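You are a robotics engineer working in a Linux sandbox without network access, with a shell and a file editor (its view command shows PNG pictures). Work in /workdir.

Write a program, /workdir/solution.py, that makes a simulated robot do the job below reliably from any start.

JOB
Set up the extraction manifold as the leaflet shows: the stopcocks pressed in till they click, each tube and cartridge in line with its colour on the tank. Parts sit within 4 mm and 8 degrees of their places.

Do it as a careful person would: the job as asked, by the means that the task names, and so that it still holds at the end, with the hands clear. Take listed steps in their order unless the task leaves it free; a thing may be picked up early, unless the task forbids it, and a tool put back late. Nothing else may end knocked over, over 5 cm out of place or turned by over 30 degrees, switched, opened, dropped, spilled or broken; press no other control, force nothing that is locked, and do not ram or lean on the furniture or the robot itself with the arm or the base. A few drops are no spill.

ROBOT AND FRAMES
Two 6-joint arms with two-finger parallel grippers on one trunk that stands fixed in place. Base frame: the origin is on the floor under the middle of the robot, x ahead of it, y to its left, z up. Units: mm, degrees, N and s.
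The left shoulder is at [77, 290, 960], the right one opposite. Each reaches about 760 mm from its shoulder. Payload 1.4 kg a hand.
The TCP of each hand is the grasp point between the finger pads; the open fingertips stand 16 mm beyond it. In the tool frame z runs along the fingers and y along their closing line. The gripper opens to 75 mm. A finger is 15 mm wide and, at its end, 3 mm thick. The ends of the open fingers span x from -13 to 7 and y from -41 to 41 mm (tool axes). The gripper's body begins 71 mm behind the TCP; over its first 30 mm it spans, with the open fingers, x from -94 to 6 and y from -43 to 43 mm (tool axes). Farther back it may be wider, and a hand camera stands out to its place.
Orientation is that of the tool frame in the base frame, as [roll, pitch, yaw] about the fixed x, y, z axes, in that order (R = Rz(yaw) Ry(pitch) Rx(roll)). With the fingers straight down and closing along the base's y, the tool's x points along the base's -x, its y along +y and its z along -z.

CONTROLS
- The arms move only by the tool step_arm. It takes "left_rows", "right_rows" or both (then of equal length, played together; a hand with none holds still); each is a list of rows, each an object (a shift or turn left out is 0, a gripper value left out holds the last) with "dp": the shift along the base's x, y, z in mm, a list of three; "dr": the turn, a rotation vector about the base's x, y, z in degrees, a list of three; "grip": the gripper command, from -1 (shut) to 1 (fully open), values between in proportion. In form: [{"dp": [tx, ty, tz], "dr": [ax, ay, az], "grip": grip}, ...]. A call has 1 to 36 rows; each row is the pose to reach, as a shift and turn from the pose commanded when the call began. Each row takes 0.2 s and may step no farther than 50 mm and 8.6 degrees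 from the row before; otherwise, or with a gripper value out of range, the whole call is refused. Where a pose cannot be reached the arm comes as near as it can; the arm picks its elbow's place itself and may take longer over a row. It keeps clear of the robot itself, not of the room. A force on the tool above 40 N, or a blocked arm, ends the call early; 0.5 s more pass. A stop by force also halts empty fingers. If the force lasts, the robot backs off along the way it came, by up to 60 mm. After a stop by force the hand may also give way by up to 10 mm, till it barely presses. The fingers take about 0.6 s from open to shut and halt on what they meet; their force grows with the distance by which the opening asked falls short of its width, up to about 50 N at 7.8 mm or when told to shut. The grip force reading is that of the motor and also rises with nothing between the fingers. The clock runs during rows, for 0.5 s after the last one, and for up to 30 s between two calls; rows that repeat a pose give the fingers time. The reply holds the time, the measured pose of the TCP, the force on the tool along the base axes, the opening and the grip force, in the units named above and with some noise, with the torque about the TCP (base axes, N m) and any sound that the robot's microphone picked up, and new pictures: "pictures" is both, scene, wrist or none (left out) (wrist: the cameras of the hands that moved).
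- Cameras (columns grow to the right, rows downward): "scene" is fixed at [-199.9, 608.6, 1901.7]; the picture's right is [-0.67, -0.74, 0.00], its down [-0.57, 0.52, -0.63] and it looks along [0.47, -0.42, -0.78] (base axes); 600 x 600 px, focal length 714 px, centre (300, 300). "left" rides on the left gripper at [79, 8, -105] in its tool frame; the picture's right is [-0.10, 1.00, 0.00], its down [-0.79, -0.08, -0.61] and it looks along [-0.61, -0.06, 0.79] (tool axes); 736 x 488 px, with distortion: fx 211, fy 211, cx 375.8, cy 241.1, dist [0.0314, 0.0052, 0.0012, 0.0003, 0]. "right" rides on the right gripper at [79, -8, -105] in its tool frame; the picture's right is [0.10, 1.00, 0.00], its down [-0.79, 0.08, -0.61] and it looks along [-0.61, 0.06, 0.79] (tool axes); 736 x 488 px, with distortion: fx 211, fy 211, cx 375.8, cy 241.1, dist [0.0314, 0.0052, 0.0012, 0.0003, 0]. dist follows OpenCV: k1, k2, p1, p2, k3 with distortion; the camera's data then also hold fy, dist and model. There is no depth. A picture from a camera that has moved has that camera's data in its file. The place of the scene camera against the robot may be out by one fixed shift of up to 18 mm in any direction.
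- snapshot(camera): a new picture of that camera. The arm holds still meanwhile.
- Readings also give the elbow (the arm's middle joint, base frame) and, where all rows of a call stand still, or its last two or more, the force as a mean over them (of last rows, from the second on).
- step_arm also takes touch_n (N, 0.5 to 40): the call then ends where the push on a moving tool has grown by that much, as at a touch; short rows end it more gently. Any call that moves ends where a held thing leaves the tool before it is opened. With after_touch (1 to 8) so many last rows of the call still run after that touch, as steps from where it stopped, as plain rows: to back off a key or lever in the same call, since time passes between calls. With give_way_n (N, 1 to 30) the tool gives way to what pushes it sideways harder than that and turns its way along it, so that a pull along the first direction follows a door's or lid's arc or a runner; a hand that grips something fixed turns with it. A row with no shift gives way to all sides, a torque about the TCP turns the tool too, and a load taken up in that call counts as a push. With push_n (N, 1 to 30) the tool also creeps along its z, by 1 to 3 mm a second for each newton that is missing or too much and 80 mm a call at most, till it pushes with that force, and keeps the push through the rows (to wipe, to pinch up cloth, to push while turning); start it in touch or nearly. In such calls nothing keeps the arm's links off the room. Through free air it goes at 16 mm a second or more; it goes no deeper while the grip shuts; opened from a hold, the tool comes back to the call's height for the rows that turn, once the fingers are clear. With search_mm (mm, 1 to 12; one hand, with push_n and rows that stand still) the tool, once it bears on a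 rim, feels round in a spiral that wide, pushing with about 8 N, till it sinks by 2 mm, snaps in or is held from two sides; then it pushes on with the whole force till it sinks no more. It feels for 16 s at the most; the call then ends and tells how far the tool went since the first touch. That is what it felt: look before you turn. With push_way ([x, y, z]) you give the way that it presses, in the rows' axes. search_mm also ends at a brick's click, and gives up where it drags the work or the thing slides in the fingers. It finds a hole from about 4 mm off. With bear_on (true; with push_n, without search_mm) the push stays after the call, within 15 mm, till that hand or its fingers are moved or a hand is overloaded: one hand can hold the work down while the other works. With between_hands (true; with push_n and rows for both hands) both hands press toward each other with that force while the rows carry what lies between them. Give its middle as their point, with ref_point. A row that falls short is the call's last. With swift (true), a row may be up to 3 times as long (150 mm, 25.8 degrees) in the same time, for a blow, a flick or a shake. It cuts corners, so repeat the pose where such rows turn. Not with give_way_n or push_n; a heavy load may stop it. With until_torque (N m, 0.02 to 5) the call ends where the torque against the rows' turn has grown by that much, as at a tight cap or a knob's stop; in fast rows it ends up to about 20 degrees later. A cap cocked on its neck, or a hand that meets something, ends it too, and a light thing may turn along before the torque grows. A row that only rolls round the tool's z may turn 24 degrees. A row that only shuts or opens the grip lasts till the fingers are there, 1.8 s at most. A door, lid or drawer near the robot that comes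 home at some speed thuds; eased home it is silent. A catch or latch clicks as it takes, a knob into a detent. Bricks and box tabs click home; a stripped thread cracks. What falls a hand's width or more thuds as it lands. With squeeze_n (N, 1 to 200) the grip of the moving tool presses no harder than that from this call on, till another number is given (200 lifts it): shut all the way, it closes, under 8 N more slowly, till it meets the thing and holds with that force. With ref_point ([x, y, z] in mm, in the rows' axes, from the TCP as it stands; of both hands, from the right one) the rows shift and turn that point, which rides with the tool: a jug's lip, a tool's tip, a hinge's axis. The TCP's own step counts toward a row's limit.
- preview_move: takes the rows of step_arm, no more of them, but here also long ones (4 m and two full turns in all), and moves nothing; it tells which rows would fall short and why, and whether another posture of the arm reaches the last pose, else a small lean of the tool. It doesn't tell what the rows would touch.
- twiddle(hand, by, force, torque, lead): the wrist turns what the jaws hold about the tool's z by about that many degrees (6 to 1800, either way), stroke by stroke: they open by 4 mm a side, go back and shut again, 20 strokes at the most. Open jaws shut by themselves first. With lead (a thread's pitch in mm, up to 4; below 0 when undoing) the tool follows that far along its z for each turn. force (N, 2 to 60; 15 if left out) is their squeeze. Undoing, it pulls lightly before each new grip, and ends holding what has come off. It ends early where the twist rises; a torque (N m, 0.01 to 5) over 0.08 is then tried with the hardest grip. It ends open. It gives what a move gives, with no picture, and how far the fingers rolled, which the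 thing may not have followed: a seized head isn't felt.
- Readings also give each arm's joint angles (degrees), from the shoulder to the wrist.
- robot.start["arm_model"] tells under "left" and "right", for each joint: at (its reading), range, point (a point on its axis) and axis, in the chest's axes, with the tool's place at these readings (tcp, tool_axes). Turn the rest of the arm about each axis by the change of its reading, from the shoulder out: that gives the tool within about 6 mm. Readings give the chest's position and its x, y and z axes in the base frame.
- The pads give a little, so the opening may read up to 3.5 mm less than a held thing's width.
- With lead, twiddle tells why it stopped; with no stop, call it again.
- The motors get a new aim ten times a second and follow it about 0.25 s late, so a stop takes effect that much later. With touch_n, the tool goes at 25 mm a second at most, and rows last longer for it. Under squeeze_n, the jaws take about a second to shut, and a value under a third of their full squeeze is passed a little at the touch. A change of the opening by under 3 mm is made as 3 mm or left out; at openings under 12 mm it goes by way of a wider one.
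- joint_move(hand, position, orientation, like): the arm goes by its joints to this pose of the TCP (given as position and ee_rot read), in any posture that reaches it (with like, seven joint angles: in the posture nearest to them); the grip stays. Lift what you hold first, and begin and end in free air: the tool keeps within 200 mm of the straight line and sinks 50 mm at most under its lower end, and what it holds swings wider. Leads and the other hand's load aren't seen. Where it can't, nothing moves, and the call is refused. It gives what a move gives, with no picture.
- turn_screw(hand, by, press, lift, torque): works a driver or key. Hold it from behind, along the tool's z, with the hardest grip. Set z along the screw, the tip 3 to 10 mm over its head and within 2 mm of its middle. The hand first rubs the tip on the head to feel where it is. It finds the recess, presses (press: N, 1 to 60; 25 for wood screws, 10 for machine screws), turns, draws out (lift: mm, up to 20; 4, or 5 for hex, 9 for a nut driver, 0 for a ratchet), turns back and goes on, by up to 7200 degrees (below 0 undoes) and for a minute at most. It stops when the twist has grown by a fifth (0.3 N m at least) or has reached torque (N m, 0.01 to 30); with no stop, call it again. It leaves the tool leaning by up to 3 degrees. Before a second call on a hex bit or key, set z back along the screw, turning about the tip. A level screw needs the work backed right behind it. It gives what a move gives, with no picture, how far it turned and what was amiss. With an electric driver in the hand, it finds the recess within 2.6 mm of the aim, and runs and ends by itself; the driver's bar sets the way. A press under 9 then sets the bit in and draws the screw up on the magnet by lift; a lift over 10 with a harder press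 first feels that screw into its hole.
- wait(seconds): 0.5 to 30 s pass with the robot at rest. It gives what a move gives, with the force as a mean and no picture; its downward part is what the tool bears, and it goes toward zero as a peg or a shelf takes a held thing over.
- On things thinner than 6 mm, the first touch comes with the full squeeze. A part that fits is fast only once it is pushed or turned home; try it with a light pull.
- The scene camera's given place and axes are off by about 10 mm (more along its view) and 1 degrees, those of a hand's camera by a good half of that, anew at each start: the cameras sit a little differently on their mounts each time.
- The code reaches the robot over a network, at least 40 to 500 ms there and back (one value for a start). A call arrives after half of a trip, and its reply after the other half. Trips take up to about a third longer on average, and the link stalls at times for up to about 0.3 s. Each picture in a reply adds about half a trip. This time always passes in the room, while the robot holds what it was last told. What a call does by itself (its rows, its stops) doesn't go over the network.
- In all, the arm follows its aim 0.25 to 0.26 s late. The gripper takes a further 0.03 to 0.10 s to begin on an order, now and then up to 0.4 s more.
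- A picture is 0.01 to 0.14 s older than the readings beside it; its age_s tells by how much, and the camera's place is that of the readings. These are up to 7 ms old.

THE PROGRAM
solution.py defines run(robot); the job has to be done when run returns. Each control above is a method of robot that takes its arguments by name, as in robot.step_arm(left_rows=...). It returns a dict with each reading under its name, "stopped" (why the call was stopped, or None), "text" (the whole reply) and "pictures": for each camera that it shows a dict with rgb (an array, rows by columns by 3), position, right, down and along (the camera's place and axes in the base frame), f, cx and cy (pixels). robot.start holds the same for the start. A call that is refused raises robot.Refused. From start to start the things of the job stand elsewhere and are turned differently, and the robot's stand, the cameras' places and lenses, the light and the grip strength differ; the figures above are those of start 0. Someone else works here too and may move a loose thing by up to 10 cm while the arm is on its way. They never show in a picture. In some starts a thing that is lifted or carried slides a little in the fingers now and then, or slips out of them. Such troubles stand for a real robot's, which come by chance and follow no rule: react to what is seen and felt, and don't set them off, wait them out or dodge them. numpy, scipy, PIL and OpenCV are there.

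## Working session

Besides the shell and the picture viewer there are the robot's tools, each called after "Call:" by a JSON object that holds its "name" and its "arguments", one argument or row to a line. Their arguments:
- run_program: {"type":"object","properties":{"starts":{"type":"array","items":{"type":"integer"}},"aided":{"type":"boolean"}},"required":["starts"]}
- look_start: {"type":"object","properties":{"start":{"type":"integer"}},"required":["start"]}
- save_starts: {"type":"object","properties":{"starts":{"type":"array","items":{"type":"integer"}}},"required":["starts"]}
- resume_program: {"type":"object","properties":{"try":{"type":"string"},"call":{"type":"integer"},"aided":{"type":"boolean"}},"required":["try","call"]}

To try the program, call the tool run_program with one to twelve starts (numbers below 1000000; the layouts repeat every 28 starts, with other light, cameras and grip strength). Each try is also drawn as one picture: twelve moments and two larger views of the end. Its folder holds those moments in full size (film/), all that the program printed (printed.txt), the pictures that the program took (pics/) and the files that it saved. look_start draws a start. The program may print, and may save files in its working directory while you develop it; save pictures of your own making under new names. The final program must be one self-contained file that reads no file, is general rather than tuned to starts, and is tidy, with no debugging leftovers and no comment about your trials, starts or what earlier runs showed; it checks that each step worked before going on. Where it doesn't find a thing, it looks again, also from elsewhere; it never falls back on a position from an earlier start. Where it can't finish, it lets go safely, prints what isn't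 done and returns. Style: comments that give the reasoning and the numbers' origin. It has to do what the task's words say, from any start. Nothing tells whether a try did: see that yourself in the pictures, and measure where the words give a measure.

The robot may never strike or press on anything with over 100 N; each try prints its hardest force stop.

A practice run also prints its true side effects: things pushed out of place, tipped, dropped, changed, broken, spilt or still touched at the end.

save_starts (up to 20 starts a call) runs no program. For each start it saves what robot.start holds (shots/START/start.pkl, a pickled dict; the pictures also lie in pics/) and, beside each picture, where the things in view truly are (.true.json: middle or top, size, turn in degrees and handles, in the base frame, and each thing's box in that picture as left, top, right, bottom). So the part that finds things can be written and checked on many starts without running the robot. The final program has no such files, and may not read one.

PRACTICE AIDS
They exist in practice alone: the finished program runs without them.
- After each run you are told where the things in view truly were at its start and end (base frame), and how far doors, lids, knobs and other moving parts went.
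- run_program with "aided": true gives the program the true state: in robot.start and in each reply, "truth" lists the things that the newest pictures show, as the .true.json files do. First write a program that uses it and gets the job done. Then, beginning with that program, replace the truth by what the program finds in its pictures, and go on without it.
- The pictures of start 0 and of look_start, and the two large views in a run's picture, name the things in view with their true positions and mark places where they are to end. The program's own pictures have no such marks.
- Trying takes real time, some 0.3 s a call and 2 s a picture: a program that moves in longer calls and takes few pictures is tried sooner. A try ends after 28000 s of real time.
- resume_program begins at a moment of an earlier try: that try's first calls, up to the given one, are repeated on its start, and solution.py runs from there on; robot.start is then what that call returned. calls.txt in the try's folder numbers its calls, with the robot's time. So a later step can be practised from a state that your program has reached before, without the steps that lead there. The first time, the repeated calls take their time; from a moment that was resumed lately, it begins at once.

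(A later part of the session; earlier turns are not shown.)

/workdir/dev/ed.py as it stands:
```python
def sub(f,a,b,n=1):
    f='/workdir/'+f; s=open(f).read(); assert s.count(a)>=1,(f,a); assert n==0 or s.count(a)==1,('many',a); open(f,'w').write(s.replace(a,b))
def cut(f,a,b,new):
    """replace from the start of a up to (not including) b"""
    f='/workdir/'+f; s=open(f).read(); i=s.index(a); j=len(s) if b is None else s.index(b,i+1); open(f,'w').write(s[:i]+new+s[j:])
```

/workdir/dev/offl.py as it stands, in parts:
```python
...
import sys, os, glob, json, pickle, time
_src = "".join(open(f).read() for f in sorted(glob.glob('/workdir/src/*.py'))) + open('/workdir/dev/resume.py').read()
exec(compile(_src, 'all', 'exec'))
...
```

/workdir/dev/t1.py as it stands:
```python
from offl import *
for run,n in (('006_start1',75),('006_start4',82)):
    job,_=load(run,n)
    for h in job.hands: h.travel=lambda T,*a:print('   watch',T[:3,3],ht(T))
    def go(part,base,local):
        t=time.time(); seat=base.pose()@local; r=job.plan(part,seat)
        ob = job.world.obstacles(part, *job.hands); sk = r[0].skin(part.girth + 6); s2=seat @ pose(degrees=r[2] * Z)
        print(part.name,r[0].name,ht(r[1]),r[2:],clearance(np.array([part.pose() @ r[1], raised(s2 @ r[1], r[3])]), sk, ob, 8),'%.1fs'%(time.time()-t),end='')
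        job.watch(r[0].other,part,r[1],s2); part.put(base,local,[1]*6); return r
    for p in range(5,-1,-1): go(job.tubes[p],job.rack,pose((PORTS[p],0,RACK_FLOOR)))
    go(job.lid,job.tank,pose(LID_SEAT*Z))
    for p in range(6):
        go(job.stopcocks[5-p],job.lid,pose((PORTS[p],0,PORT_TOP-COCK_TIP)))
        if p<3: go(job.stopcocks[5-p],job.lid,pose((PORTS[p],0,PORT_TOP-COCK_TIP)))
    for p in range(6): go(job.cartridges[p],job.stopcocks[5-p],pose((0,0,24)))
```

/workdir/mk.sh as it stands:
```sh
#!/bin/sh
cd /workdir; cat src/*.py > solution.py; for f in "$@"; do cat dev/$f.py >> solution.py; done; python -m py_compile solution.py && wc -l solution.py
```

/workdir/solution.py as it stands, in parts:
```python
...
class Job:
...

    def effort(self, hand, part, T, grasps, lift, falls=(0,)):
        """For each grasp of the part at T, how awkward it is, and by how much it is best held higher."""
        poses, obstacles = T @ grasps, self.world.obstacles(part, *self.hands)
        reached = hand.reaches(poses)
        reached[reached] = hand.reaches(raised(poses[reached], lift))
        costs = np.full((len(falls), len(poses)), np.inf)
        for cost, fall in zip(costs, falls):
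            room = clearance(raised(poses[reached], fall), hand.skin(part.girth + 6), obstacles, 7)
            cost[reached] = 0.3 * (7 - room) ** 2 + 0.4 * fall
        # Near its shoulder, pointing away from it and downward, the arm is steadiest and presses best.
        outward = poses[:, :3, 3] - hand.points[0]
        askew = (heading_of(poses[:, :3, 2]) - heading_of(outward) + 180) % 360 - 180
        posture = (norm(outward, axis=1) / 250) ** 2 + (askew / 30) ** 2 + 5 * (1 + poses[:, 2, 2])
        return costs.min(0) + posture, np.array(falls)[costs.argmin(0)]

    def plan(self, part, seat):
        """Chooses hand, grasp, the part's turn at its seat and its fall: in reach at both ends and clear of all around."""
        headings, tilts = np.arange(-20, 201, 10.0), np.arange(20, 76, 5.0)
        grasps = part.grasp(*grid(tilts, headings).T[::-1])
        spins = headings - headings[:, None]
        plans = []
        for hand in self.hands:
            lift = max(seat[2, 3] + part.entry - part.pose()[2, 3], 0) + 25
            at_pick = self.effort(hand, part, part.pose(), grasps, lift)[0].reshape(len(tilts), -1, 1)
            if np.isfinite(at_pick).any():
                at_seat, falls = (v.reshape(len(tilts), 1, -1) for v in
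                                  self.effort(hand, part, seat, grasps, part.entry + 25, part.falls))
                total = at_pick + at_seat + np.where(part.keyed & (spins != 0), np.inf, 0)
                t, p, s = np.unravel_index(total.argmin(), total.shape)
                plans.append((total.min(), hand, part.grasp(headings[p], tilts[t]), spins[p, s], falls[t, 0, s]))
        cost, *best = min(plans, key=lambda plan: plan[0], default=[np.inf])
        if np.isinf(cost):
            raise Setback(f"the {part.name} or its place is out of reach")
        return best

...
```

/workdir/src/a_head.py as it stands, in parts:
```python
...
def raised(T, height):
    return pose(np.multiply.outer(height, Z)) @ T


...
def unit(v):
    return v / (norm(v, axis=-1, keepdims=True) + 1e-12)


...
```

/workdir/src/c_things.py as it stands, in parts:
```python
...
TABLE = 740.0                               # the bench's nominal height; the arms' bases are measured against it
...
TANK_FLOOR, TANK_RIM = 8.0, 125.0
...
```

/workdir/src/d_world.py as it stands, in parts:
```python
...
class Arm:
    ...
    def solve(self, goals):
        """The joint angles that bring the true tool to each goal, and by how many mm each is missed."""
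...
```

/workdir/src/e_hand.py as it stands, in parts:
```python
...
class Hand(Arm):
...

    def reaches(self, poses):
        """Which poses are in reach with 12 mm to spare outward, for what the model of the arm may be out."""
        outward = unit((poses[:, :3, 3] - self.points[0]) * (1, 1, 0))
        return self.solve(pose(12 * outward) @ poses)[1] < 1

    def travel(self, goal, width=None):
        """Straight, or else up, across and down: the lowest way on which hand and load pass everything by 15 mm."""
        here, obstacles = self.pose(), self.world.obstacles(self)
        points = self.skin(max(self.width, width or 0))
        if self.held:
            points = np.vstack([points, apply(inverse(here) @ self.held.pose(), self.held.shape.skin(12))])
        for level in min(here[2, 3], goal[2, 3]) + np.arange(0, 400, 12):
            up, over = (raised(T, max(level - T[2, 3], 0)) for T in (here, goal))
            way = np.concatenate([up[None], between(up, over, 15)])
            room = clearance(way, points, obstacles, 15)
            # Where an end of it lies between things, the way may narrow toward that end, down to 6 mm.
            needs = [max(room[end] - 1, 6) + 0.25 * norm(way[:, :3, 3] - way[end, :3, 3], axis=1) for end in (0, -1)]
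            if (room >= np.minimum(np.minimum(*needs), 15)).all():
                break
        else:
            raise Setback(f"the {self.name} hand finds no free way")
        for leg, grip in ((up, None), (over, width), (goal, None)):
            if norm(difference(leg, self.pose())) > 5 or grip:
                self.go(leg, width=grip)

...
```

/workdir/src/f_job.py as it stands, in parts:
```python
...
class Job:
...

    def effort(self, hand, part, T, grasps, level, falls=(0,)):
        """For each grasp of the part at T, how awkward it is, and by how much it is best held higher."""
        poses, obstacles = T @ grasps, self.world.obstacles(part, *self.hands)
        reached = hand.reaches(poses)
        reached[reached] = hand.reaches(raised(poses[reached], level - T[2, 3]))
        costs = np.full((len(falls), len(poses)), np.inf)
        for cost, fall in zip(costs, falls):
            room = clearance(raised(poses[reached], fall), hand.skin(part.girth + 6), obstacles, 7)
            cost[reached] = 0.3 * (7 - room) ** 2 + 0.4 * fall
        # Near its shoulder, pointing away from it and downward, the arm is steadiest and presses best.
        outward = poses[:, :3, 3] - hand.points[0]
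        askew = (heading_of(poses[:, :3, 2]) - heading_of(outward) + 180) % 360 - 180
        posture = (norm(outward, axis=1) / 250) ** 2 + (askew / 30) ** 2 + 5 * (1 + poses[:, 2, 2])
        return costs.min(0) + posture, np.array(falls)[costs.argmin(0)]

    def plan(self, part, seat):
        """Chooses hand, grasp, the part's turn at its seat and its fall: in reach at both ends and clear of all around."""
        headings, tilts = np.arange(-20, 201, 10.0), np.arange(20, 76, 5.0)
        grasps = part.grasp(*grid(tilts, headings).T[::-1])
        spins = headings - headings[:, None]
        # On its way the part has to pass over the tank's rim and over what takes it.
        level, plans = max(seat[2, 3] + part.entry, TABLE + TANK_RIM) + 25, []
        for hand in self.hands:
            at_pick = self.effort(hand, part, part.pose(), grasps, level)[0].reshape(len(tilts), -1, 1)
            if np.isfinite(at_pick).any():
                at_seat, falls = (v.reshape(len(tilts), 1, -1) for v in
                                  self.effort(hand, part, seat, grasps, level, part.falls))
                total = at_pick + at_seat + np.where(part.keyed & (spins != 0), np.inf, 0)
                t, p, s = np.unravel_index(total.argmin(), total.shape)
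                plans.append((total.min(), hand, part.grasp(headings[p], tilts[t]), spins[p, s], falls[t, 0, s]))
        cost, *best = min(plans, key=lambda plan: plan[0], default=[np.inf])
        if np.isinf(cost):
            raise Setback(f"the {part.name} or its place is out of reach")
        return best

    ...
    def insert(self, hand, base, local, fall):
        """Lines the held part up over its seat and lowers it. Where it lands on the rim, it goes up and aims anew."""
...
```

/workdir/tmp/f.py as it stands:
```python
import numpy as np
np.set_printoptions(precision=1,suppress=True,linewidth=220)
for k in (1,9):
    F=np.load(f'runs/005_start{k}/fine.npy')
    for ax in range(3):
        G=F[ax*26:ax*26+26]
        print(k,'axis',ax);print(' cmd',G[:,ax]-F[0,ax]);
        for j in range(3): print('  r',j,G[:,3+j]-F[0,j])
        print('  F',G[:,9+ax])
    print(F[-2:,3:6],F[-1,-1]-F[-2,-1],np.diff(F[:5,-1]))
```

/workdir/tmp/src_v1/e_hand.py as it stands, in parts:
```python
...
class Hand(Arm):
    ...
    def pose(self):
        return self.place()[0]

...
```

```bash
cd /workdir/dev && cat > /workdir/tmp/e1.py <<'E'
import sys; sys.path.insert(0,'/workdir/dev')
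from ed import *
cut('src/e_hand.py','''    def reaches(self, poses):''','''    def travel''','''    def shortfall(self, poses):
        """By how many mm poses are out of reach, if 12 mm are to be left outward for the model's errors."""
        return self.solve(pose(12 * unit((poses[:, :3, 3] - self.points[0]) * (1, 1, 0))) @ poses)[1]

    def reaches(self, poses):
        return self.shortfall(poses) < 1

''')
sub('src/f_job.py','''        reached[reached] = hand.reaches(raised(poses[reached], level - T[2, 3]))
''','''        reached[reached] = hand.reaches(raised(poses[reached], lift))
        # On its way the part has to pass over the tank's rim; up there the reach may be used to the full.
        strain = hand.shortfall(raised(poses[reached], max(lift, TABLE + TANK_RIM + 15 - T[2, 3])))
''')
sub('src/f_job.py','''0.3 * (7 - room) ** 2 + 0.4 * fall''','''0.3 * (7 - room) ** 2 + 0.4 * fall + (strain / 5) ** 2''')
sub('src/f_job.py','''        # On its way the part has to pass over the tank's rim and over what takes it.
        level, plans = max(seat[2, 3] + part.entry, TABLE + TANK_RIM) + 25, []
        for hand in self.hands:
            at_pick = self.effort(hand, part, part.pose(), grasps, level)''','''        plans = []
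        for hand in self.hands:
            lift = max(seat[2, 3] + part.entry - part.pose()[2, 3], 0) + 25
            at_pick = self.effort(hand, part, part.pose(), grasps, lift)''')
sub('src/f_job.py','''grasps, level, part.falls))''','''grasps, part.entry + 25, part.falls))''')
sub('src/f_job.py','''grasps, level, falls=(0,)):''','''grasps, lift, falls=(0,)):''')
E
python /workdir/tmp/e1.py && python t1.py 2>&1 | cut -c1-150 | grep -E '^(tube|lid)'
```

```text
tube left (80, 60) [np.float64(-80.0), np.int64(6)] [8.  5.9] 1.8s   watch [ 468.8 -190.8  889.9] (-15, 50)
tube left (80, 40) [np.float64(0.0), np.int64(0)] [8.  5.6] 1.9s   watch [ 570.6 -174.5  896.9] (15, 35)
tube left (90, 35) [np.float64(-10.0), np.int64(0)] [8.  5.9] 2.1s   watch [ 570.1 -144.5  896.9] (15, 35)
tube left (90, 30) [np.float64(-30.0), np.int64(0)] [8. 7.] 2.3s   watch [ 524.3 -117.8  935.6] (0, 20)
tube left (100, 25) [np.float64(-20.0), np.int64(0)] [8.  5.5] 2.5s   watch [546.5 -93.8 926.6] (15, 35)
tube left (100, 25) [np.float64(-10.0), np.int64(12)] [8.  1.6] 2.3s   watch [546.1 -63.8 926.6] (15, 35)
lid left (70, 30) [np.float64(0.0), np.int64(0)] [8. 8.] 1.7s   watch [ 546.1 -158.4  983. ] (15, 35)
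tube left (90, 60) [np.float64(-90.0), np.int64(6)] [8.  6.6] 2.5s   watch [ 456.1 -232.2  890.2] (-15, 50)
tube left (90, 40) [np.float64(-50.0), np.int64(6)] [8.  5.8] 1.2s   watch [ 492.4 -217.3  890.2] (0, 50)
tube left (100, 40) [np.float64(-60.0), np.int64(6)] [8.  5.7] 1.3s   watch [ 488.4 -187.5  890.3] (0, 50)
tube left (100, 35) [np.float64(-30.0), np.int64(0)] [8.  6.1] 1.6s   watch [ 520.  -166.1  926.6] (15, 35)
tube left (100, 35) [np.float64(-20.0), np.int64(0)] [8.  5.9] 1.7s   watch [ 516.1 -136.4  926.7] (15, 35)
tube left (110, 35) [np.float64(-110.0), np.int64(12)] [8.  3.4] 1.8s   watch [431.4 -45.8 890.5] (-15, 50)
lid left (60, 30) [np.float64(0.0), np.int64(0)] [8. 8.] 0.9s   watch [ 524.1 -200.7  983.1] (15, 35)
```

```bash
cd /workdir && grep -n "shortfall\|snapped" src/*.py | cut -c1-170 && ./mk.sh debug
```

```text
src/e_hand.py:34:        self.calibrated = self.snapped = False
src/e_hand.py:48:        self.snapped |= any(sound in str(reply.get("heard")) for sound in ("snap", "click"))
src/e_hand.py:95:        aims, demand, self.snapped = [tool[0]], np.zeros(3), False
src/e_hand.py:101:            if self.snapped or norm(offset[:3]) > 125 or norm(offset[3:]) > 26 or norm(self.force) > 35:
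src/e_hand.py:104:                return self.snapped
src/e_hand.py:107:        return self.snapped
src/e_hand.py:113:    def shortfall(self, poses):
src/e_hand.py:118:        return self.shortfall(poses) < 1
src/f_job.py:119:        strain = hand.shortfall(raised(poses[reached], max(lift, TABLE + TANK_RIM + 15 - T[2, 3])))
src/f_job.py:260:        snapped = part not in self.stopcocks or hand.press()
src/f_job.py:264:        if not snapped:
1342 solution.py
```

Call:
{"name": "run_program", "arguments": {
  "starts": [0,2,3,5,6,7,8,9,10,11,12,13],
  "aided": true
}}

```text
start 0: the program ran to its end; ended at 1233 s after 682 calls; force stops 0; side effects: none; picture: runs/011_start0/film.png
truly, at the start (base frame, mm): manifold tank middle [533.0, 38.0, 802.0], turned -81.0 degrees; manifold rack middle [570.0, -256.0, 803.0], turned -84.0 degrees; manifold lid middle [428.0, 374.0, 780.0], turned -95.0 degrees; collection tube middle [548.0, 304.0, 798.0], turned -95.0 degrees; collection tube middle [557.0, 424.0, 798.0], turned -95.0 degrees; collection tube middle [560.0, 464.0, 798.0], turned -95.0 degrees; collection tube middle [551.0, 344.0, 798.0], turned -95.0 degrees; collection tube middle [544.0, 264.0, 798.0], turned -95.0 degrees; collection tube middle [554.0, 384.0, 798.0], turned -95.0 degrees; extraction cartridge middle [459.0, -247.0, 785.0], turned -84.0 degrees; extraction cartridge middle [471.0, -367.0, 785.0], turned -84.0 degrees; extraction cartridge middle [463.0, -287.0, 785.0], turned -84.0 degrees; extraction cartridge middle [450.0, -168.0, 785.0], turned -84.0 degrees; extraction cartridge middle [454.0, -208.0, 785.0], turned -84.0 degrees; extraction cartridge middle [467.0, -327.0, 785.0], turned -84.0 degrees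; stopcock middle [382.0, -175.0, 768.0], turned -84.0 degrees
truly, at the end (base frame, mm): manifold tank middle [532.0, 38.0, 802.0], turned -81.0 degrees; manifold rack middle [543.0, 51.0, 803.0], turned -81.0 degrees; manifold lid middle [543.0, 49.0, 869.0], turned -81.0 degrees; collection tube middle [534.0, 115.0, 804.0], turned -91.0 degrees; collection tube middle [528.0, 144.0, 804.0], turned -171.0 degrees; collection tube middle [538.0, 85.0, 804.0], turned -121.0 degrees; collection tube middle [548.0, 17.0, 804.0], turned -142.0 degrees; collection tube middle [557.0, -41.0, 804.0], turned -171.0 degrees; collection tube middle [553.0, -12.0, 804.0], turned -112.0 degrees; extraction cartridge middle [459.0, -247.0, 785.0], turned -84.0 degrees; extraction cartridge middle [471.0, -367.0, 785.0], turned -84.0 degrees; extraction cartridge middle [463.0, -287.0, 785.0], turned -84.0 degrees; extraction cartridge middle [450.0, -168.0, 785.0], turned -84.0 degrees; extraction cartridge middle [454.0, -208.0, 785.0], turned -84.0 degrees; extraction cartridge middle [467.0, -327.0, 785.0], turned -84.0 degrees; stopcock middle [381.0, -175.0, 768.0], turned -84.0 degrees
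555 Setback: the tank is not where it was
591 Setback: the stopcock has not clicked
622 Setback: the stopcock has not clicked
651 Setback: the stopcock has not clicked
682 Setback: the stopcock has not clicked
682 Not done: the stopcock has not clicked
real 1897

start 2: the program ran to its end; ended at 2230 s after 1085 calls; force stops 0; side effects: none; picture: runs/011_start2/film.png
truly, at the start (base frame, mm): manifold tank middle [549.0, 67.0, 802.0], turned -92.0 degrees; manifold rack middle [551.0, -272.0, 803.0], turned -94.0 degrees; manifold lid middle [433.0, 365.0, 780.0], turned -91.0 degrees; collection tube middle [557.0, 303.0, 798.0], turned -91.0 degrees; collection tube middle [559.0, 423.0, 798.0], turned -91.0 degrees; collection tube middle [559.0, 463.0, 798.0], turned -91.0 degrees; collection tube middle [558.0, 343.0, 798.0], turned -91.0 degrees; collection tube middle [557.0, 263.0, 798.0], turned -91.0 degrees; collection tube middle [558.0, 383.0, 798.0], turned -91.0 degrees; extraction cartridge middle [443.0, -244.0, 785.0], turned -94.0 degrees; extraction cartridge middle [435.0, -364.0, 785.0], turned -94.0 degrees; extraction cartridge middle [440.0, -284.0, 785.0], turned -94.0 degrees; extraction cartridge middle [448.0, -164.0, 785.0], turned -94.0 degrees; extraction cartridge middle [446.0, -204.0, 785.0], turned -94.0 degrees; extraction cartridge middle [437.0, -324.0, 785.0], turned -94.0 degrees; stopcock middle [380.0, -159.0, 768.0], turned -94.0 degrees
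truly, at the end (base frame, mm): manifold tank middle [548.0, 67.0, 802.0], turned -92.0 degrees; manifold rack middle [563.0, 77.0, 803.0], turned -92.0 degrees; manifold lid middle [563.0, 78.0, 869.0], turned -92.0 degrees; collection tube middle [565.0, 141.0, 804.0], turned -101.0 degrees; collection tube middle [566.0, 171.0, 804.0], turned -94.0 degrees; collection tube middle [565.0, 111.0, 804.0], turned -121.0 degrees; collection tube middle [563.0, 43.0, 804.0], turned -115.0 degrees; collection tube middle [560.0, -17.0, 804.0], turned -151.0 degrees; collection tube middle [561.0, 13.0, 804.0], turned -103.0 degrees; extraction cartridge middle [566.0, 173.0, 937.0], turned -65.0 degrees; extraction cartridge middle [439.0, 170.0, 748.0], turned 23.0 degrees; extraction cartridge middle [562.0, 45.0, 937.0], turned -69.0 degrees; extraction cartridge middle [564.0, 113.0, 937.0], turned -50.0 degrees; extraction cartridge middle [560.0, 14.0, 937.0], turned -55.0 degrees; extraction cartridge middle [559.0, -15.0, 937.0], turned -35.0 degrees; stopcock middle [555.0, -15.0, 892.0], turned -93.0 degrees
480 Setback: the stopcock has not clicked
560 Setback: the stopcock has not clicked
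641 Setback: the stopcock has not clicked
real 3190

start 3: the program ran to its end; ended at 1566 s after 1017 calls; force stops 0; side effects: none; picture: runs/011_start3/film.png
truly, at the start (base frame, mm): manifold tank middle [535.0, 50.0, 802.0], turned -96.0 degrees; manifold rack middle [550.0, -246.0, 803.0], turned -91.0 degrees; manifold lid middle [409.0, 365.0, 780.0], turned -89.0 degrees; collection tube middle [535.0, 307.0, 798.0], turned -89.0 degrees; collection tube middle [533.0, 427.0, 798.0], turned -89.0 degrees; collection tube middle [533.0, 467.0, 798.0], turned -89.0 degrees; collection tube middle [535.0, 347.0, 798.0], turned -89.0 degrees; collection tube middle [536.0, 267.0, 798.0], turned -89.0 degrees; collection tube middle [534.0, 387.0, 798.0], turned -89.0 degrees; extraction cartridge middle [440.0, -225.0, 785.0], turned -91.0 degrees; extraction cartridge middle [439.0, -345.0, 785.0], turned -91.0 degrees; extraction cartridge middle [440.0, -265.0, 785.0], turned -91.0 degrees; extraction cartridge middle [441.0, -145.0, 785.0], turned -91.0 degrees; extraction cartridge middle [441.0, -185.0, 785.0], turned -91.0 degrees; extraction cartridge middle [440.0, -305.0, 785.0], turned -91.0 degrees; stopcock middle [372.0, -144.0, 768.0], turned -91.0 degrees
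truly, at the end (base frame, mm): manifold tank middle [534.0, 50.0, 802.0], turned -96.0 degrees; manifold rack middle [549.0, 58.0, 803.0], turned -96.0 degrees; manifold lid middle [548.0, 60.0, 869.0], turned -96.0 degrees; collection tube middle [557.0, 121.0, 804.0], turned -106.0 degrees; collection tube middle [560.0, 151.0, 804.0], turned -97.0 degrees; collection tube middle [553.0, 91.0, 804.0], turned -135.0 degrees; collection tube middle [546.0, 25.0, 804.0], turned -106.0 degrees; collection tube middle [540.0, -35.0, 804.0], turned -145.0 degrees; collection tube middle [542.0, -6.0, 804.0], turned -107.0 degrees; extraction cartridge middle [558.0, 154.0, 937.0], turned -53.0 degrees; extraction cartridge middle [555.0, 124.0, 937.0], turned -26.0 degrees; extraction cartridge middle [544.0, 27.0, 937.0], turned -72.0 degrees; extraction cartridge middle [552.0, 94.0, 937.0], turned -46.0 degrees; extraction cartridge middle [541.0, -3.0, 937.0], turned -57.0 degrees; extraction cartridge middle [538.0, -33.0, 937.0], turned -36.0 degrees; stopcock middle [534.0, -33.0, 892.0], turned -96.0 degrees
462 Setback: the stopcock has not clicked
real 2409

start 5: the program ran to its end; ended at 1808 s after 917 calls; force stops 0; side effects: none; picture: runs/011_start5/film.png
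truly, at the start (base frame, mm): manifold tank middle [513.0, 28.0, 802.0], turned -77.0 degrees; manifold rack middle [566.0, -269.0, 803.0], turned -95.0 degrees; manifold lid middle [421.0, 387.0, 780.0], turned -99.0 degrees; collection tube middle [536.0, 309.0, 798.0], turned -99.0 degrees; collection tube middle [554.0, 427.0, 798.0], turned -99.0 degrees; collection tube middle [560.0, 467.0, 798.0], turned -99.0 degrees; collection tube middle [542.0, 348.0, 798.0], turned -99.0 degrees; collection tube middle [530.0, 269.0, 798.0], turned -99.0 degrees; collection tube middle [548.0, 388.0, 798.0], turned -99.0 degrees; extraction cartridge middle [458.0, -239.0, 785.0], turned -95.0 degrees; extraction cartridge middle [447.0, -359.0, 785.0], turned -95.0 degrees; extraction cartridge middle [455.0, -279.0, 785.0], turned -95.0 degrees; extraction cartridge middle [466.0, -159.0, 785.0], turned -95.0 degrees; extraction cartridge middle [462.0, -199.0, 785.0], turned -95.0 degrees; extraction cartridge middle [451.0, -319.0, 785.0], turned -95.0 degrees; stopcock middle [397.0, -153.0, 768.0], turned -95.0 degrees
truly, at the end (base frame, mm): manifold tank middle [513.0, 28.0, 802.0], turned -77.0 degrees; manifold rack middle [524.0, 43.0, 803.0], turned -77.0 degrees; manifold lid middle [524.0, 41.0, 869.0], turned -76.0 degrees; collection tube middle [508.0, 106.0, 804.0], turned -160.0 degrees; collection tube middle [502.0, 135.0, 804.0], turned 173.0 degrees; collection tube middle [517.0, 76.0, 804.0], turned -136.0 degrees; collection tube middle [531.0, 10.0, 804.0], turned -158.0 degrees; collection tube middle [545.0, -48.0, 804.0], turned -167.0 degrees; collection tube middle [538.0, -19.0, 804.0], turned -147.0 degrees; extraction cartridge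 middle [502.0, 133.0, 937.0], turned -58.0 degrees; extraction cartridge middle [509.0, 103.0, 937.0], turned -15.0 degrees; extraction cartridge middle [532.0, 8.0, 937.0], turned -67.0 degrees; extraction cartridge middle [516.0, 74.0, 937.0], turned -28.0 degrees; extraction cartridge middle [539.0, -21.0, 937.0], turned -36.0 degrees; extraction cartridge middle [545.0, -50.0, 937.0], turned -15.0 degrees; stopcock middle [542.0, -51.0, 892.0], turned -76.0 degrees
real 2600

start 6: the program ran to its end; ended at 1570 s after 955 calls; force stops 0; side effects: none; picture: runs/011_start6/film.png
truly, at the start (base frame, mm): manifold tank middle [557.0, 50.0, 802.0], turned -94.0 degrees; manifold rack middle [574.0, -281.0, 803.0], turned -91.0 degrees; manifold lid middle [414.0, 354.0, 780.0], turned -88.0 degrees; collection tube middle [540.0, 297.0, 798.0], turned -88.0 degrees; collection tube middle [537.0, 417.0, 798.0], turned -88.0 degrees; collection tube middle [536.0, 457.0, 798.0], turned -88.0 degrees; collection tube middle [539.0, 337.0, 798.0], turned -88.0 degrees; collection tube middle [542.0, 257.0, 798.0], turned -88.0 degrees; collection tube middle [538.0, 377.0, 798.0], turned -88.0 degrees; extraction cartridge middle [465.0, -259.0, 785.0], turned -91.0 degrees; extraction cartridge middle [462.0, -379.0, 785.0], turned -91.0 degrees; extraction cartridge middle [464.0, -299.0, 785.0], turned -91.0 degrees; extraction cartridge middle [467.0, -179.0, 785.0], turned -91.0 degrees; extraction cartridge middle [466.0, -219.0, 785.0], turned -91.0 degrees; extraction cartridge middle [463.0, -339.0, 785.0], turned -91.0 degrees; stopcock middle [398.0, -177.0, 768.0], turned -91.0 degrees
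truly, at the end (base frame, mm): manifold tank middle [557.0, 50.0, 802.0], turned -94.0 degrees; manifold rack middle [572.0, 60.0, 803.0], turned -94.0 degrees; manifold lid middle [570.0, 60.0, 869.0], turned -94.0 degrees; collection tube middle [577.0, 123.0, 804.0], turned -94.0 degrees; collection tube middle [579.0, 154.0, 804.0], turned -96.0 degrees; collection tube middle [575.0, 93.0, 804.0], turned -133.0 degrees; collection tube middle [571.0, 26.0, 804.0], turned -104.0 degrees; collection tube middle [567.0, -34.0, 804.0], turned -144.0 degrees; collection tube middle [568.0, -3.0, 804.0], turned -114.0 degrees; extraction cartridge middle [578.0, 154.0, 937.0], turned -56.0 degrees; extraction cartridge middle [575.0, 124.0, 937.0], turned -33.0 degrees; extraction cartridge middle [568.0, 27.0, 937.0], turned -55.0 degrees; extraction cartridge middle [573.0, 94.0, 937.0], turned -53.0 degrees; extraction cartridge middle [566.0, -4.0, 937.0], turned -46.0 degrees; extraction cartridge middle [563.0, -33.0, 937.0], turned -35.0 degrees; stopcock middle [559.0, -33.0, 892.0], turned -94.0 degrees
423 Setback: the stopcock has not clicked
real 2350

start 7: the program ran to its end; ended at 1812 s after 980 calls; force stops 0; side effects: none; picture: runs/011_start7/film.png
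truly, at the start (base frame, mm): manifold tank middle [541.0, 49.0, 802.0], turned -84.0 degrees; manifold rack middle [562.0, -284.0, 803.0], turned -91.0 degrees; manifold lid middle [404.0, 364.0, 780.0], turned -90.0 degrees; collection tube middle [529.0, 304.0, 798.0], turned -90.0 degrees; collection tube middle [529.0, 424.0, 798.0], turned -90.0 degrees; collection tube middle [529.0, 464.0, 798.0], turned -90.0 degrees; collection tube middle [529.0, 344.0, 798.0], turned -90.0 degrees; collection tube middle [530.0, 264.0, 798.0], turned -90.0 degrees; collection tube middle [529.0, 384.0, 798.0], turned -90.0 degrees; extraction cartridge middle [453.0, -262.0, 785.0], turned -91.0 degrees; extraction cartridge middle [450.0, -382.0, 785.0], turned -91.0 degrees; extraction cartridge middle [452.0, -302.0, 785.0], turned -91.0 degrees; extraction cartridge middle [455.0, -182.0, 785.0], turned -91.0 degrees; extraction cartridge middle [454.0, -222.0, 785.0], turned -91.0 degrees; extraction cartridge middle [451.0, -342.0, 785.0], turned -91.0 degrees; stopcock middle [386.0, -180.0, 768.0], turned -91.0 degrees
truly, at the end (base frame, mm): manifold tank middle [541.0, 49.0, 802.0], turned -84.0 degrees; manifold rack middle [552.0, 60.0, 803.0], turned -84.0 degrees; manifold lid middle [553.0, 62.0, 869.0], turned -84.0 degrees; collection tube middle [545.0, 125.0, 804.0], turned -93.0 degrees; collection tube middle [541.0, 153.0, 804.0], turned -164.0 degrees; collection tube middle [547.0, 94.0, 804.0], turned -133.0 degrees; collection tube middle [555.0, 27.0, 804.0], turned -104.0 degrees; collection tube middle [562.0, -33.0, 804.0], turned -174.0 degrees; collection tube middle [559.0, -4.0, 804.0], turned -103.0 degrees; extraction cartridge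 middle [543.0, 156.0, 937.0], turned -50.0 degrees; extraction cartridge middle [547.0, 126.0, 937.0], turned -16.0 degrees; extraction cartridge middle [556.0, 29.0, 937.0], turned -62.0 degrees; extraction cartridge middle [549.0, 96.0, 937.0], turned -23.0 degrees; extraction cartridge middle [560.0, -1.0, 937.0], turned -36.0 degrees; extraction cartridge middle [563.0, -31.0, 937.0], turned -23.0 degrees; stopcock middle [559.0, -31.0, 892.0], turned -85.0 degrees
479 Setback: the stopcock has not clicked
555 Setback: the stopcock has not clicked
real 2627

start 8: the program ran to its end; ended at 1224 s after 778 calls; force stops 0; side effects: spe rack is still touched; picture: runs/011_start8/film.png
truly, at the start (base frame, mm): manifold tank middle [535.0, 53.0, 802.0], turned -84.0 degrees; manifold rack middle [554.0, -281.0, 803.0], turned -100.0 degrees; manifold lid middle [402.0, 383.0, 780.0], turned -101.0 degrees; collection tube middle [513.0, 300.0, 798.0], turned -101.0 degrees; collection tube middle [537.0, 418.0, 798.0], turned -101.0 degrees; collection tube middle [545.0, 457.0, 798.0], turned -101.0 degrees; collection tube middle [521.0, 339.0, 798.0], turned -101.0 degrees; collection tube middle [505.0, 261.0, 798.0], turned -101.0 degrees; collection tube middle [529.0, 378.0, 798.0], turned -101.0 degrees; extraction cartridge middle [449.0, -242.0, 785.0], turned -100.0 degrees; extraction cartridge middle [428.0, -360.0, 785.0], turned -100.0 degrees; extraction cartridge middle [442.0, -282.0, 785.0], turned -100.0 degrees; extraction cartridge middle [463.0, -163.0, 785.0], turned -100.0 degrees; extraction cartridge middle [456.0, -203.0, 785.0], turned -100.0 degrees; extraction cartridge middle [435.0, -321.0, 785.0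], turned -100.0 degrees; stopcock middle [395.0, -151.0, 768.0], turned -100.0 degrees
truly, at the end (base frame, mm): manifold tank middle [535.0, 53.0, 802.0], turned -84.0 degrees; manifold rack middle [521.0, 64.0, 983.0], turned -71.0 degrees; manifold lid middle [402.0, 383.0, 780.0], turned -101.0 degrees; collection tube middle [513.0, 300.0, 798.0], turned -101.0 degrees; collection tube middle [537.0, 418.0, 798.0], turned -101.0 degrees; collection tube middle [545.0, 457.0, 798.0], turned -101.0 degrees; collection tube middle [521.0, 339.0, 798.0], turned -101.0 degrees; collection tube middle [505.0, 261.0, 798.0], turned -101.0 degrees; collection tube middle [529.0, 378.0, 798.0], turned -101.0 degrees; extraction cartridge middle [449.0, -242.0, 785.0], turned -100.0 degrees; extraction cartridge middle [428.0, -360.0, 785.0], turned -100.0 degrees; extraction cartridge middle [442.0, -282.0, 785.0], turned -100.0 degrees; extraction cartridge middle [463.0, -163.0, 785.0], turned -100.0 degrees; extraction cartridge middle [456.0, -203.0, 785.0], turned -100.0 degrees; extraction cartridge middle [435.0, -321.0, 785.0], turned -100.0 degrees; stopcock middle [395.0, -151.0, 768.0], turned -100.0 degrees
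143 Setback: the rack does not go in
278 Setback: the rack does not go in
415 Setback: the rack does not go in
600 Setback: the rack does not go in
778 Setback: the rack does not go in
778 Not done: the rack does not go in
real 1726

start 9: the program ran to its end; ended at 1730 s after 933 calls; force stops 0; side effects: none; picture: runs/011_start9/film.png
truly, at the start (base frame, mm): manifold tank middle [535.0, 48.0, 802.0], turned -109.0 degrees; manifold rack middle [539.0, -271.0, 803.0], turned -88.0 degrees; manifold lid middle [425.0, 361.0, 780.0], turned -88.0 degrees; collection tube middle [553.0, 306.0, 798.0], turned -88.0 degrees; collection tube middle [548.0, 426.0, 798.0], turned -88.0 degrees; collection tube middle [547.0, 466.0, 798.0], turned -88.0 degrees; collection tube middle [551.0, 346.0, 798.0], turned -88.0 degrees; collection tube middle [554.0, 266.0, 798.0], turned -88.0 degrees; collection tube middle [550.0, 386.0, 798.0], turned -88.0 degrees; extraction cartridge middle [429.0, -255.0, 785.0], turned -88.0 degrees; extraction cartridge middle [433.0, -375.0, 785.0], turned -88.0 degrees; extraction cartridge middle [430.0, -295.0, 785.0], turned -88.0 degrees; extraction cartridge middle [426.0, -175.0, 785.0], turned -88.0 degrees; extraction cartridge middle [427.0, -215.0, 785.0], turned -88.0 degrees; extraction cartridge middle [432.0, -335.0, 785.0], turned -88.0 degrees; stopcock middle [357.0, -178.0, 768.0], turned -88.0 degrees
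truly, at the end (base frame, mm): manifold tank middle [535.0, 47.0, 802.0], turned -109.0 degrees; manifold rack middle [552.0, 53.0, 803.0], turned -109.0 degrees; manifold lid middle [552.0, 53.0, 869.0], turned -109.0 degrees; collection tube middle [572.0, 114.0, 804.0], turned -109.0 degrees; collection tube middle [582.0, 142.0, 804.0], turned -109.0 degrees; collection tube middle [562.0, 85.0, 804.0], turned -128.0 degrees; collection tube middle [542.0, 20.0, 804.0], turned -119.0 degrees; collection tube middle [522.0, -36.0, 804.0], turned -158.0 degrees; collection tube middle [532.0, -8.0, 804.0], turned -130.0 degrees; extraction cartridge middle [582.0, 142.0, 937.0], turned -63.0 degrees; extraction cartridge middle [572.0, 114.0, 937.0], turned -40.0 degrees; extraction cartridge middle [541.0, 21.0, 937.0], turned -58.0 degrees; extraction cartridge middle [563.0, 85.0, 937.0], turned -49.0 degrees; extraction cartridge middle [532.0, -7.0, 937.0], turned -50.0 degrees; extraction cartridge middle [522.0, -36.0, 937.0], turned -25.0 degrees; stopcock middle [518.0, -35.0, 892.0], turned -109.0 degrees
469 Setback: the stopcock has not clicked
real 2526

start 10: the program ran to its end; ended at 1596 s after 983 calls; force stops 0; side effects: none; picture: runs/011_start10/film.png
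truly, at the start (base frame, mm): manifold tank middle [528.0, 43.0, 802.0], turned -86.0 degrees; manifold rack middle [618.0, -268.0, 803.0], turned -84.0 degrees; manifold lid middle [464.0, 364.0, 780.0], turned -94.0 degrees; collection tube middle [584.0, 295.0, 798.0], turned -94.0 degrees; collection tube middle [593.0, 415.0, 798.0], turned -94.0 degrees; collection tube middle [596.0, 455.0, 798.0], turned -94.0 degrees; collection tube middle [587.0, 335.0, 798.0], turned -94.0 degrees; collection tube middle [581.0, 255.0, 798.0], turned -94.0 degrees; collection tube middle [590.0, 375.0, 798.0], turned -94.0 degrees; extraction cartridge middle [506.0, -259.0, 785.0], turned -84.0 degrees; extraction cartridge middle [518.0, -379.0, 785.0], turned -84.0 degrees; extraction cartridge middle [510.0, -299.0, 785.0], turned -84.0 degrees; extraction cartridge middle [498.0, -180.0, 785.0], turned -84.0 degrees; extraction cartridge middle [502.0, -219.0, 785.0], turned -84.0 degrees; extraction cartridge middle [514.0, -339.0, 785.0], turned -84.0 degrees; stopcock middle [430.0, -187.0, 768.0], turned -84.0 degrees
truly, at the end (base frame, mm): manifold tank middle [527.0, 43.0, 802.0], turned -86.0 degrees; manifold rack middle [541.0, 55.0, 803.0], turned -86.0 degrees; manifold lid middle [539.0, 53.0, 869.0], turned -86.0 degrees; collection tube middle [536.0, 119.0, 804.0], turned -96.0 degrees; collection tube middle [533.0, 148.0, 804.0], turned 176.0 degrees; collection tube middle [538.0, 89.0, 804.0], turned -126.0 degrees; collection tube middle [543.0, 22.0, 804.0], turned -107.0 degrees; collection tube middle [547.0, -39.0, 804.0], turned -177.0 degrees; collection tube middle [545.0, -9.0, 804.0], turned -116.0 degrees; extraction cartridge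 middle [533.0, 147.0, 937.0], turned -46.0 degrees; extraction cartridge middle [534.0, 117.0, 937.0], turned -10.0 degrees; extraction cartridge middle [542.0, 19.0, 937.0], turned -44.0 degrees; extraction cartridge middle [537.0, 87.0, 937.0], turned -45.0 degrees; extraction cartridge middle [543.0, -10.0, 937.0], turned -45.0 degrees; extraction cartridge middle [546.0, -41.0, 937.0], turned -14.0 degrees; stopcock middle [542.0, -41.0, 892.0], turned -85.0 degrees
335 Setback: the lid is not where it was
486 Setback: the stopcock has not clicked
565 Setback: the stopcock has not clicked
real 2508

start 11: the program ran to its end; ended at 1562 s after 986 calls; force stops 0; side effects: none; picture: runs/011_start11/film.png
truly, at the start (base frame, mm): manifold tank middle [514.0, 59.0, 802.0], turned -97.0 degrees; manifold rack middle [568.0, -244.0, 803.0], turned -84.0 degrees; manifold lid middle [403.0, 368.0, 780.0], turned -92.0 degrees; collection tube middle [526.0, 303.0, 798.0], turned -92.0 degrees; collection tube middle [531.0, 423.0, 798.0], turned -92.0 degrees; collection tube middle [532.0, 463.0, 798.0], turned -92.0 degrees; collection tube middle [527.0, 343.0, 798.0], turned -92.0 degrees; collection tube middle [524.0, 263.0, 798.0], turned -92.0 degrees; collection tube middle [529.0, 383.0, 798.0], turned -92.0 degrees; extraction cartridge middle [457.0, -234.0, 785.0], turned -84.0 degrees; extraction cartridge middle [469.0, -354.0, 785.0], turned -84.0 degrees; extraction cartridge middle [461.0, -274.0, 785.0], turned -84.0 degrees; extraction cartridge middle [449.0, -155.0, 785.0], turned -84.0 degrees; extraction cartridge middle [453.0, -194.0, 785.0], turned -84.0 degrees; extraction cartridge middle [465.0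, -314.0, 785.0], turned -84.0 degrees; stopcock middle [381.0, -161.0, 768.0], turned -84.0 degrees
truly, at the end (base frame, mm): manifold tank middle [514.0, 59.0, 802.0], turned -97.0 degrees; manifold rack middle [528.0, 67.0, 803.0], turned -97.0 degrees; manifold lid middle [529.0, 69.0, 869.0], turned -97.0 degrees; collection tube middle [536.0, 130.0, 804.0], turned -108.0 degrees; collection tube middle [540.0, 159.0, 804.0], turned -106.0 degrees; collection tube middle [532.0, 101.0, 804.0], turned -137.0 degrees; collection tube middle [523.0, 33.0, 804.0], turned -119.0 degrees; collection tube middle [516.0, -26.0, 804.0], turned 172.0 degrees; collection tube middle [519.0, 3.0, 804.0], turned -118.0 degrees; extraction cartridge middle [540.0, 163.0, 937.0], turned -43.0 degrees; extraction cartridge middle [537.0, 133.0, 937.0], turned -32.0 degrees; extraction cartridge middle [526.0, 36.0, 937.0], turned -57.0 degrees; extraction cartridge middle [534.0, 103.0, 937.0], turned -50.0 degrees; extraction cartridge middle [522.0, 6.0, 937.0], turned -49.0 degrees; extraction cartridge middle [519.0, -24.0, 937.0], turned -16.0 degrees; stopcock middle [515.0, -23.0, 892.0], turned -97.0 degrees
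462 Setback: the stopcock has not clicked
real 2449

start 12: the program ran to its end; ended at 1223 s after 819 calls; force stops 0; side effects: spe rack is still touched; picture: runs/011_start12/film.png
truly, at the start (base frame, mm): manifold tank middle [548.0, 64.0, 802.0], turned -90.0 degrees; manifold rack middle [542.0, -272.0, 803.0], turned -93.0 degrees; manifold lid middle [410.0, 370.0, 780.0], turned -90.0 degrees; collection tube middle [535.0, 311.0, 798.0], turned -90.0 degrees; collection tube middle [535.0, 431.0, 798.0], turned -90.0 degrees; collection tube middle [534.0, 471.0, 798.0], turned -90.0 degrees; collection tube middle [535.0, 351.0, 798.0], turned -90.0 degrees; collection tube middle [535.0, 271.0, 798.0], turned -90.0 degrees; collection tube middle [535.0, 391.0, 798.0], turned -90.0 degrees; extraction cartridge middle [434.0, -245.0, 785.0], turned -93.0 degrees; extraction cartridge middle [427.0, -365.0, 785.0], turned -93.0 degrees; extraction cartridge middle [431.0, -285.0, 785.0], turned -93.0 degrees; extraction cartridge middle [438.0, -166.0, 785.0], turned -93.0 degrees; extraction cartridge middle [436.0, -205.0, 785.0], turned -93.0 degrees; extraction cartridge middle [429.0, -325.0, 785.0], turned -93.0 degrees; stopcock middle [369.0, -162.0, 768.0], turned -93.0 degrees
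truly, at the end (base frame, mm): manifold tank middle [548.0, 64.0, 802.0], turned -90.0 degrees; manifold rack middle [549.0, 68.0, 970.0], turned -78.0 degrees; manifold lid middle [410.0, 370.0, 780.0], turned -90.0 degrees; collection tube middle [535.0, 311.0, 798.0], turned -90.0 degrees; collection tube middle [535.0, 431.0, 798.0], turned -90.0 degrees; collection tube middle [534.0, 471.0, 798.0], turned -90.0 degrees; collection tube middle [535.0, 351.0, 798.0], turned -90.0 degrees; collection tube middle [535.0, 271.0, 798.0], turned -90.0 degrees; collection tube middle [535.0, 391.0, 798.0], turned -90.0 degrees; extraction cartridge middle [434.0, -245.0, 785.0], turned -93.0 degrees; extraction cartridge middle [427.0, -365.0, 785.0], turned -93.0 degrees; extraction cartridge middle [431.0, -285.0, 785.0], turned -93.0 degrees; extraction cartridge middle [438.0, -166.0, 785.0], turned -93.0 degrees; extraction cartridge middle [436.0, -205.0, 785.0], turned -93.0 degrees; extraction cartridge middle [429.0, -325.0, 785.0], turned -93.0 degrees; stopcock middle [369.0, -162.0, 768.0], turned -93.0 degrees
152 Setback: the rack does not go in
291 Setback: the rack does not go in
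472 Setback: the rack does not go in
646 Setback: the rack does not go in
819 Setback: the rack does not go in
819 Not done: the rack does not go in
real 1826

start 13: the program ran to its end; ended at 1512 s after 954 calls; force stops 0; side effects: none; picture: runs/011_start13/film.png
truly, at the start (base frame, mm): manifold tank middle [510.0, 45.0, 802.0], turned -81.0 degrees; manifold rack middle [558.0, -259.0, 803.0], turned -78.0 degrees; manifold lid middle [419.0, 366.0, 780.0], turned -91.0 degrees; collection tube middle [543.0, 304.0, 798.0], turned -91.0 degrees; collection tube middle [545.0, 424.0, 798.0], turned -91.0 degrees; collection tube middle [546.0, 464.0, 798.0], turned -91.0 degrees; collection tube middle [544.0, 344.0, 798.0], turned -91.0 degrees; collection tube middle [542.0, 264.0, 798.0], turned -91.0 degrees; collection tube middle [544.0, 384.0, 798.0], turned -91.0 degrees; extraction cartridge middle [446.0, -262.0, 785.0], turned -78.0 degrees; extraction cartridge middle [471.0, -380.0, 785.0], turned -78.0 degrees; extraction cartridge middle [454.0, -301.0, 785.0], turned -78.0 degrees; extraction cartridge middle [430.0, -184.0, 785.0], turned -78.0 degrees; extraction cartridge middle [438.0, -223.0, 785.0], turned -78.0 degrees; extraction cartridge middle [463.0, -340.0, 785.0], turned -78.0 degrees; stopcock middle [362.0, -198.0, 768.0], turned -78.0 degrees
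truly, at the end (base frame, mm): manifold tank middle [510.0, 45.0, 802.0], turned -81.0 degrees; manifold rack middle [520.0, 57.0, 803.0], turned -81.0 degrees; manifold lid middle [520.0, 56.0, 869.0], turned -81.0 degrees; collection tube middle [510.0, 120.0, 804.0], turned -92.0 degrees; collection tube middle [506.0, 150.0, 804.0], turned 179.0 degrees; collection tube middle [514.0, 91.0, 804.0], turned -122.0 degrees; collection tube middle [526.0, 23.0, 804.0], turned -102.0 degrees; collection tube middle [534.0, -36.0, 804.0], turned -173.0 degrees; collection tube middle [530.0, -6.0, 804.0], turned -152.0 degrees; extraction cartridge middle [505.0, 149.0, 937.0], turned -31.0 degrees; extraction cartridge middle [510.0, 119.0, 937.0], turned 1.0 degrees; extraction cartridge middle [525.0, 22.0, 937.0], turned -41.0 degrees; extraction cartridge middle [515.0, 90.0, 937.0], turned -34.0 degrees; extraction cartridge middle [529.0, -7.0, 937.0], turned -21.0 degrees; extraction cartridge middle [534.0, -37.0, 937.0], turned 0.0 degrees; stopcock middle [530.0, -37.0, 892.0], turned -81.0 degrees
30 Setback: the rack has slipped out of the fingers
real 2286
```

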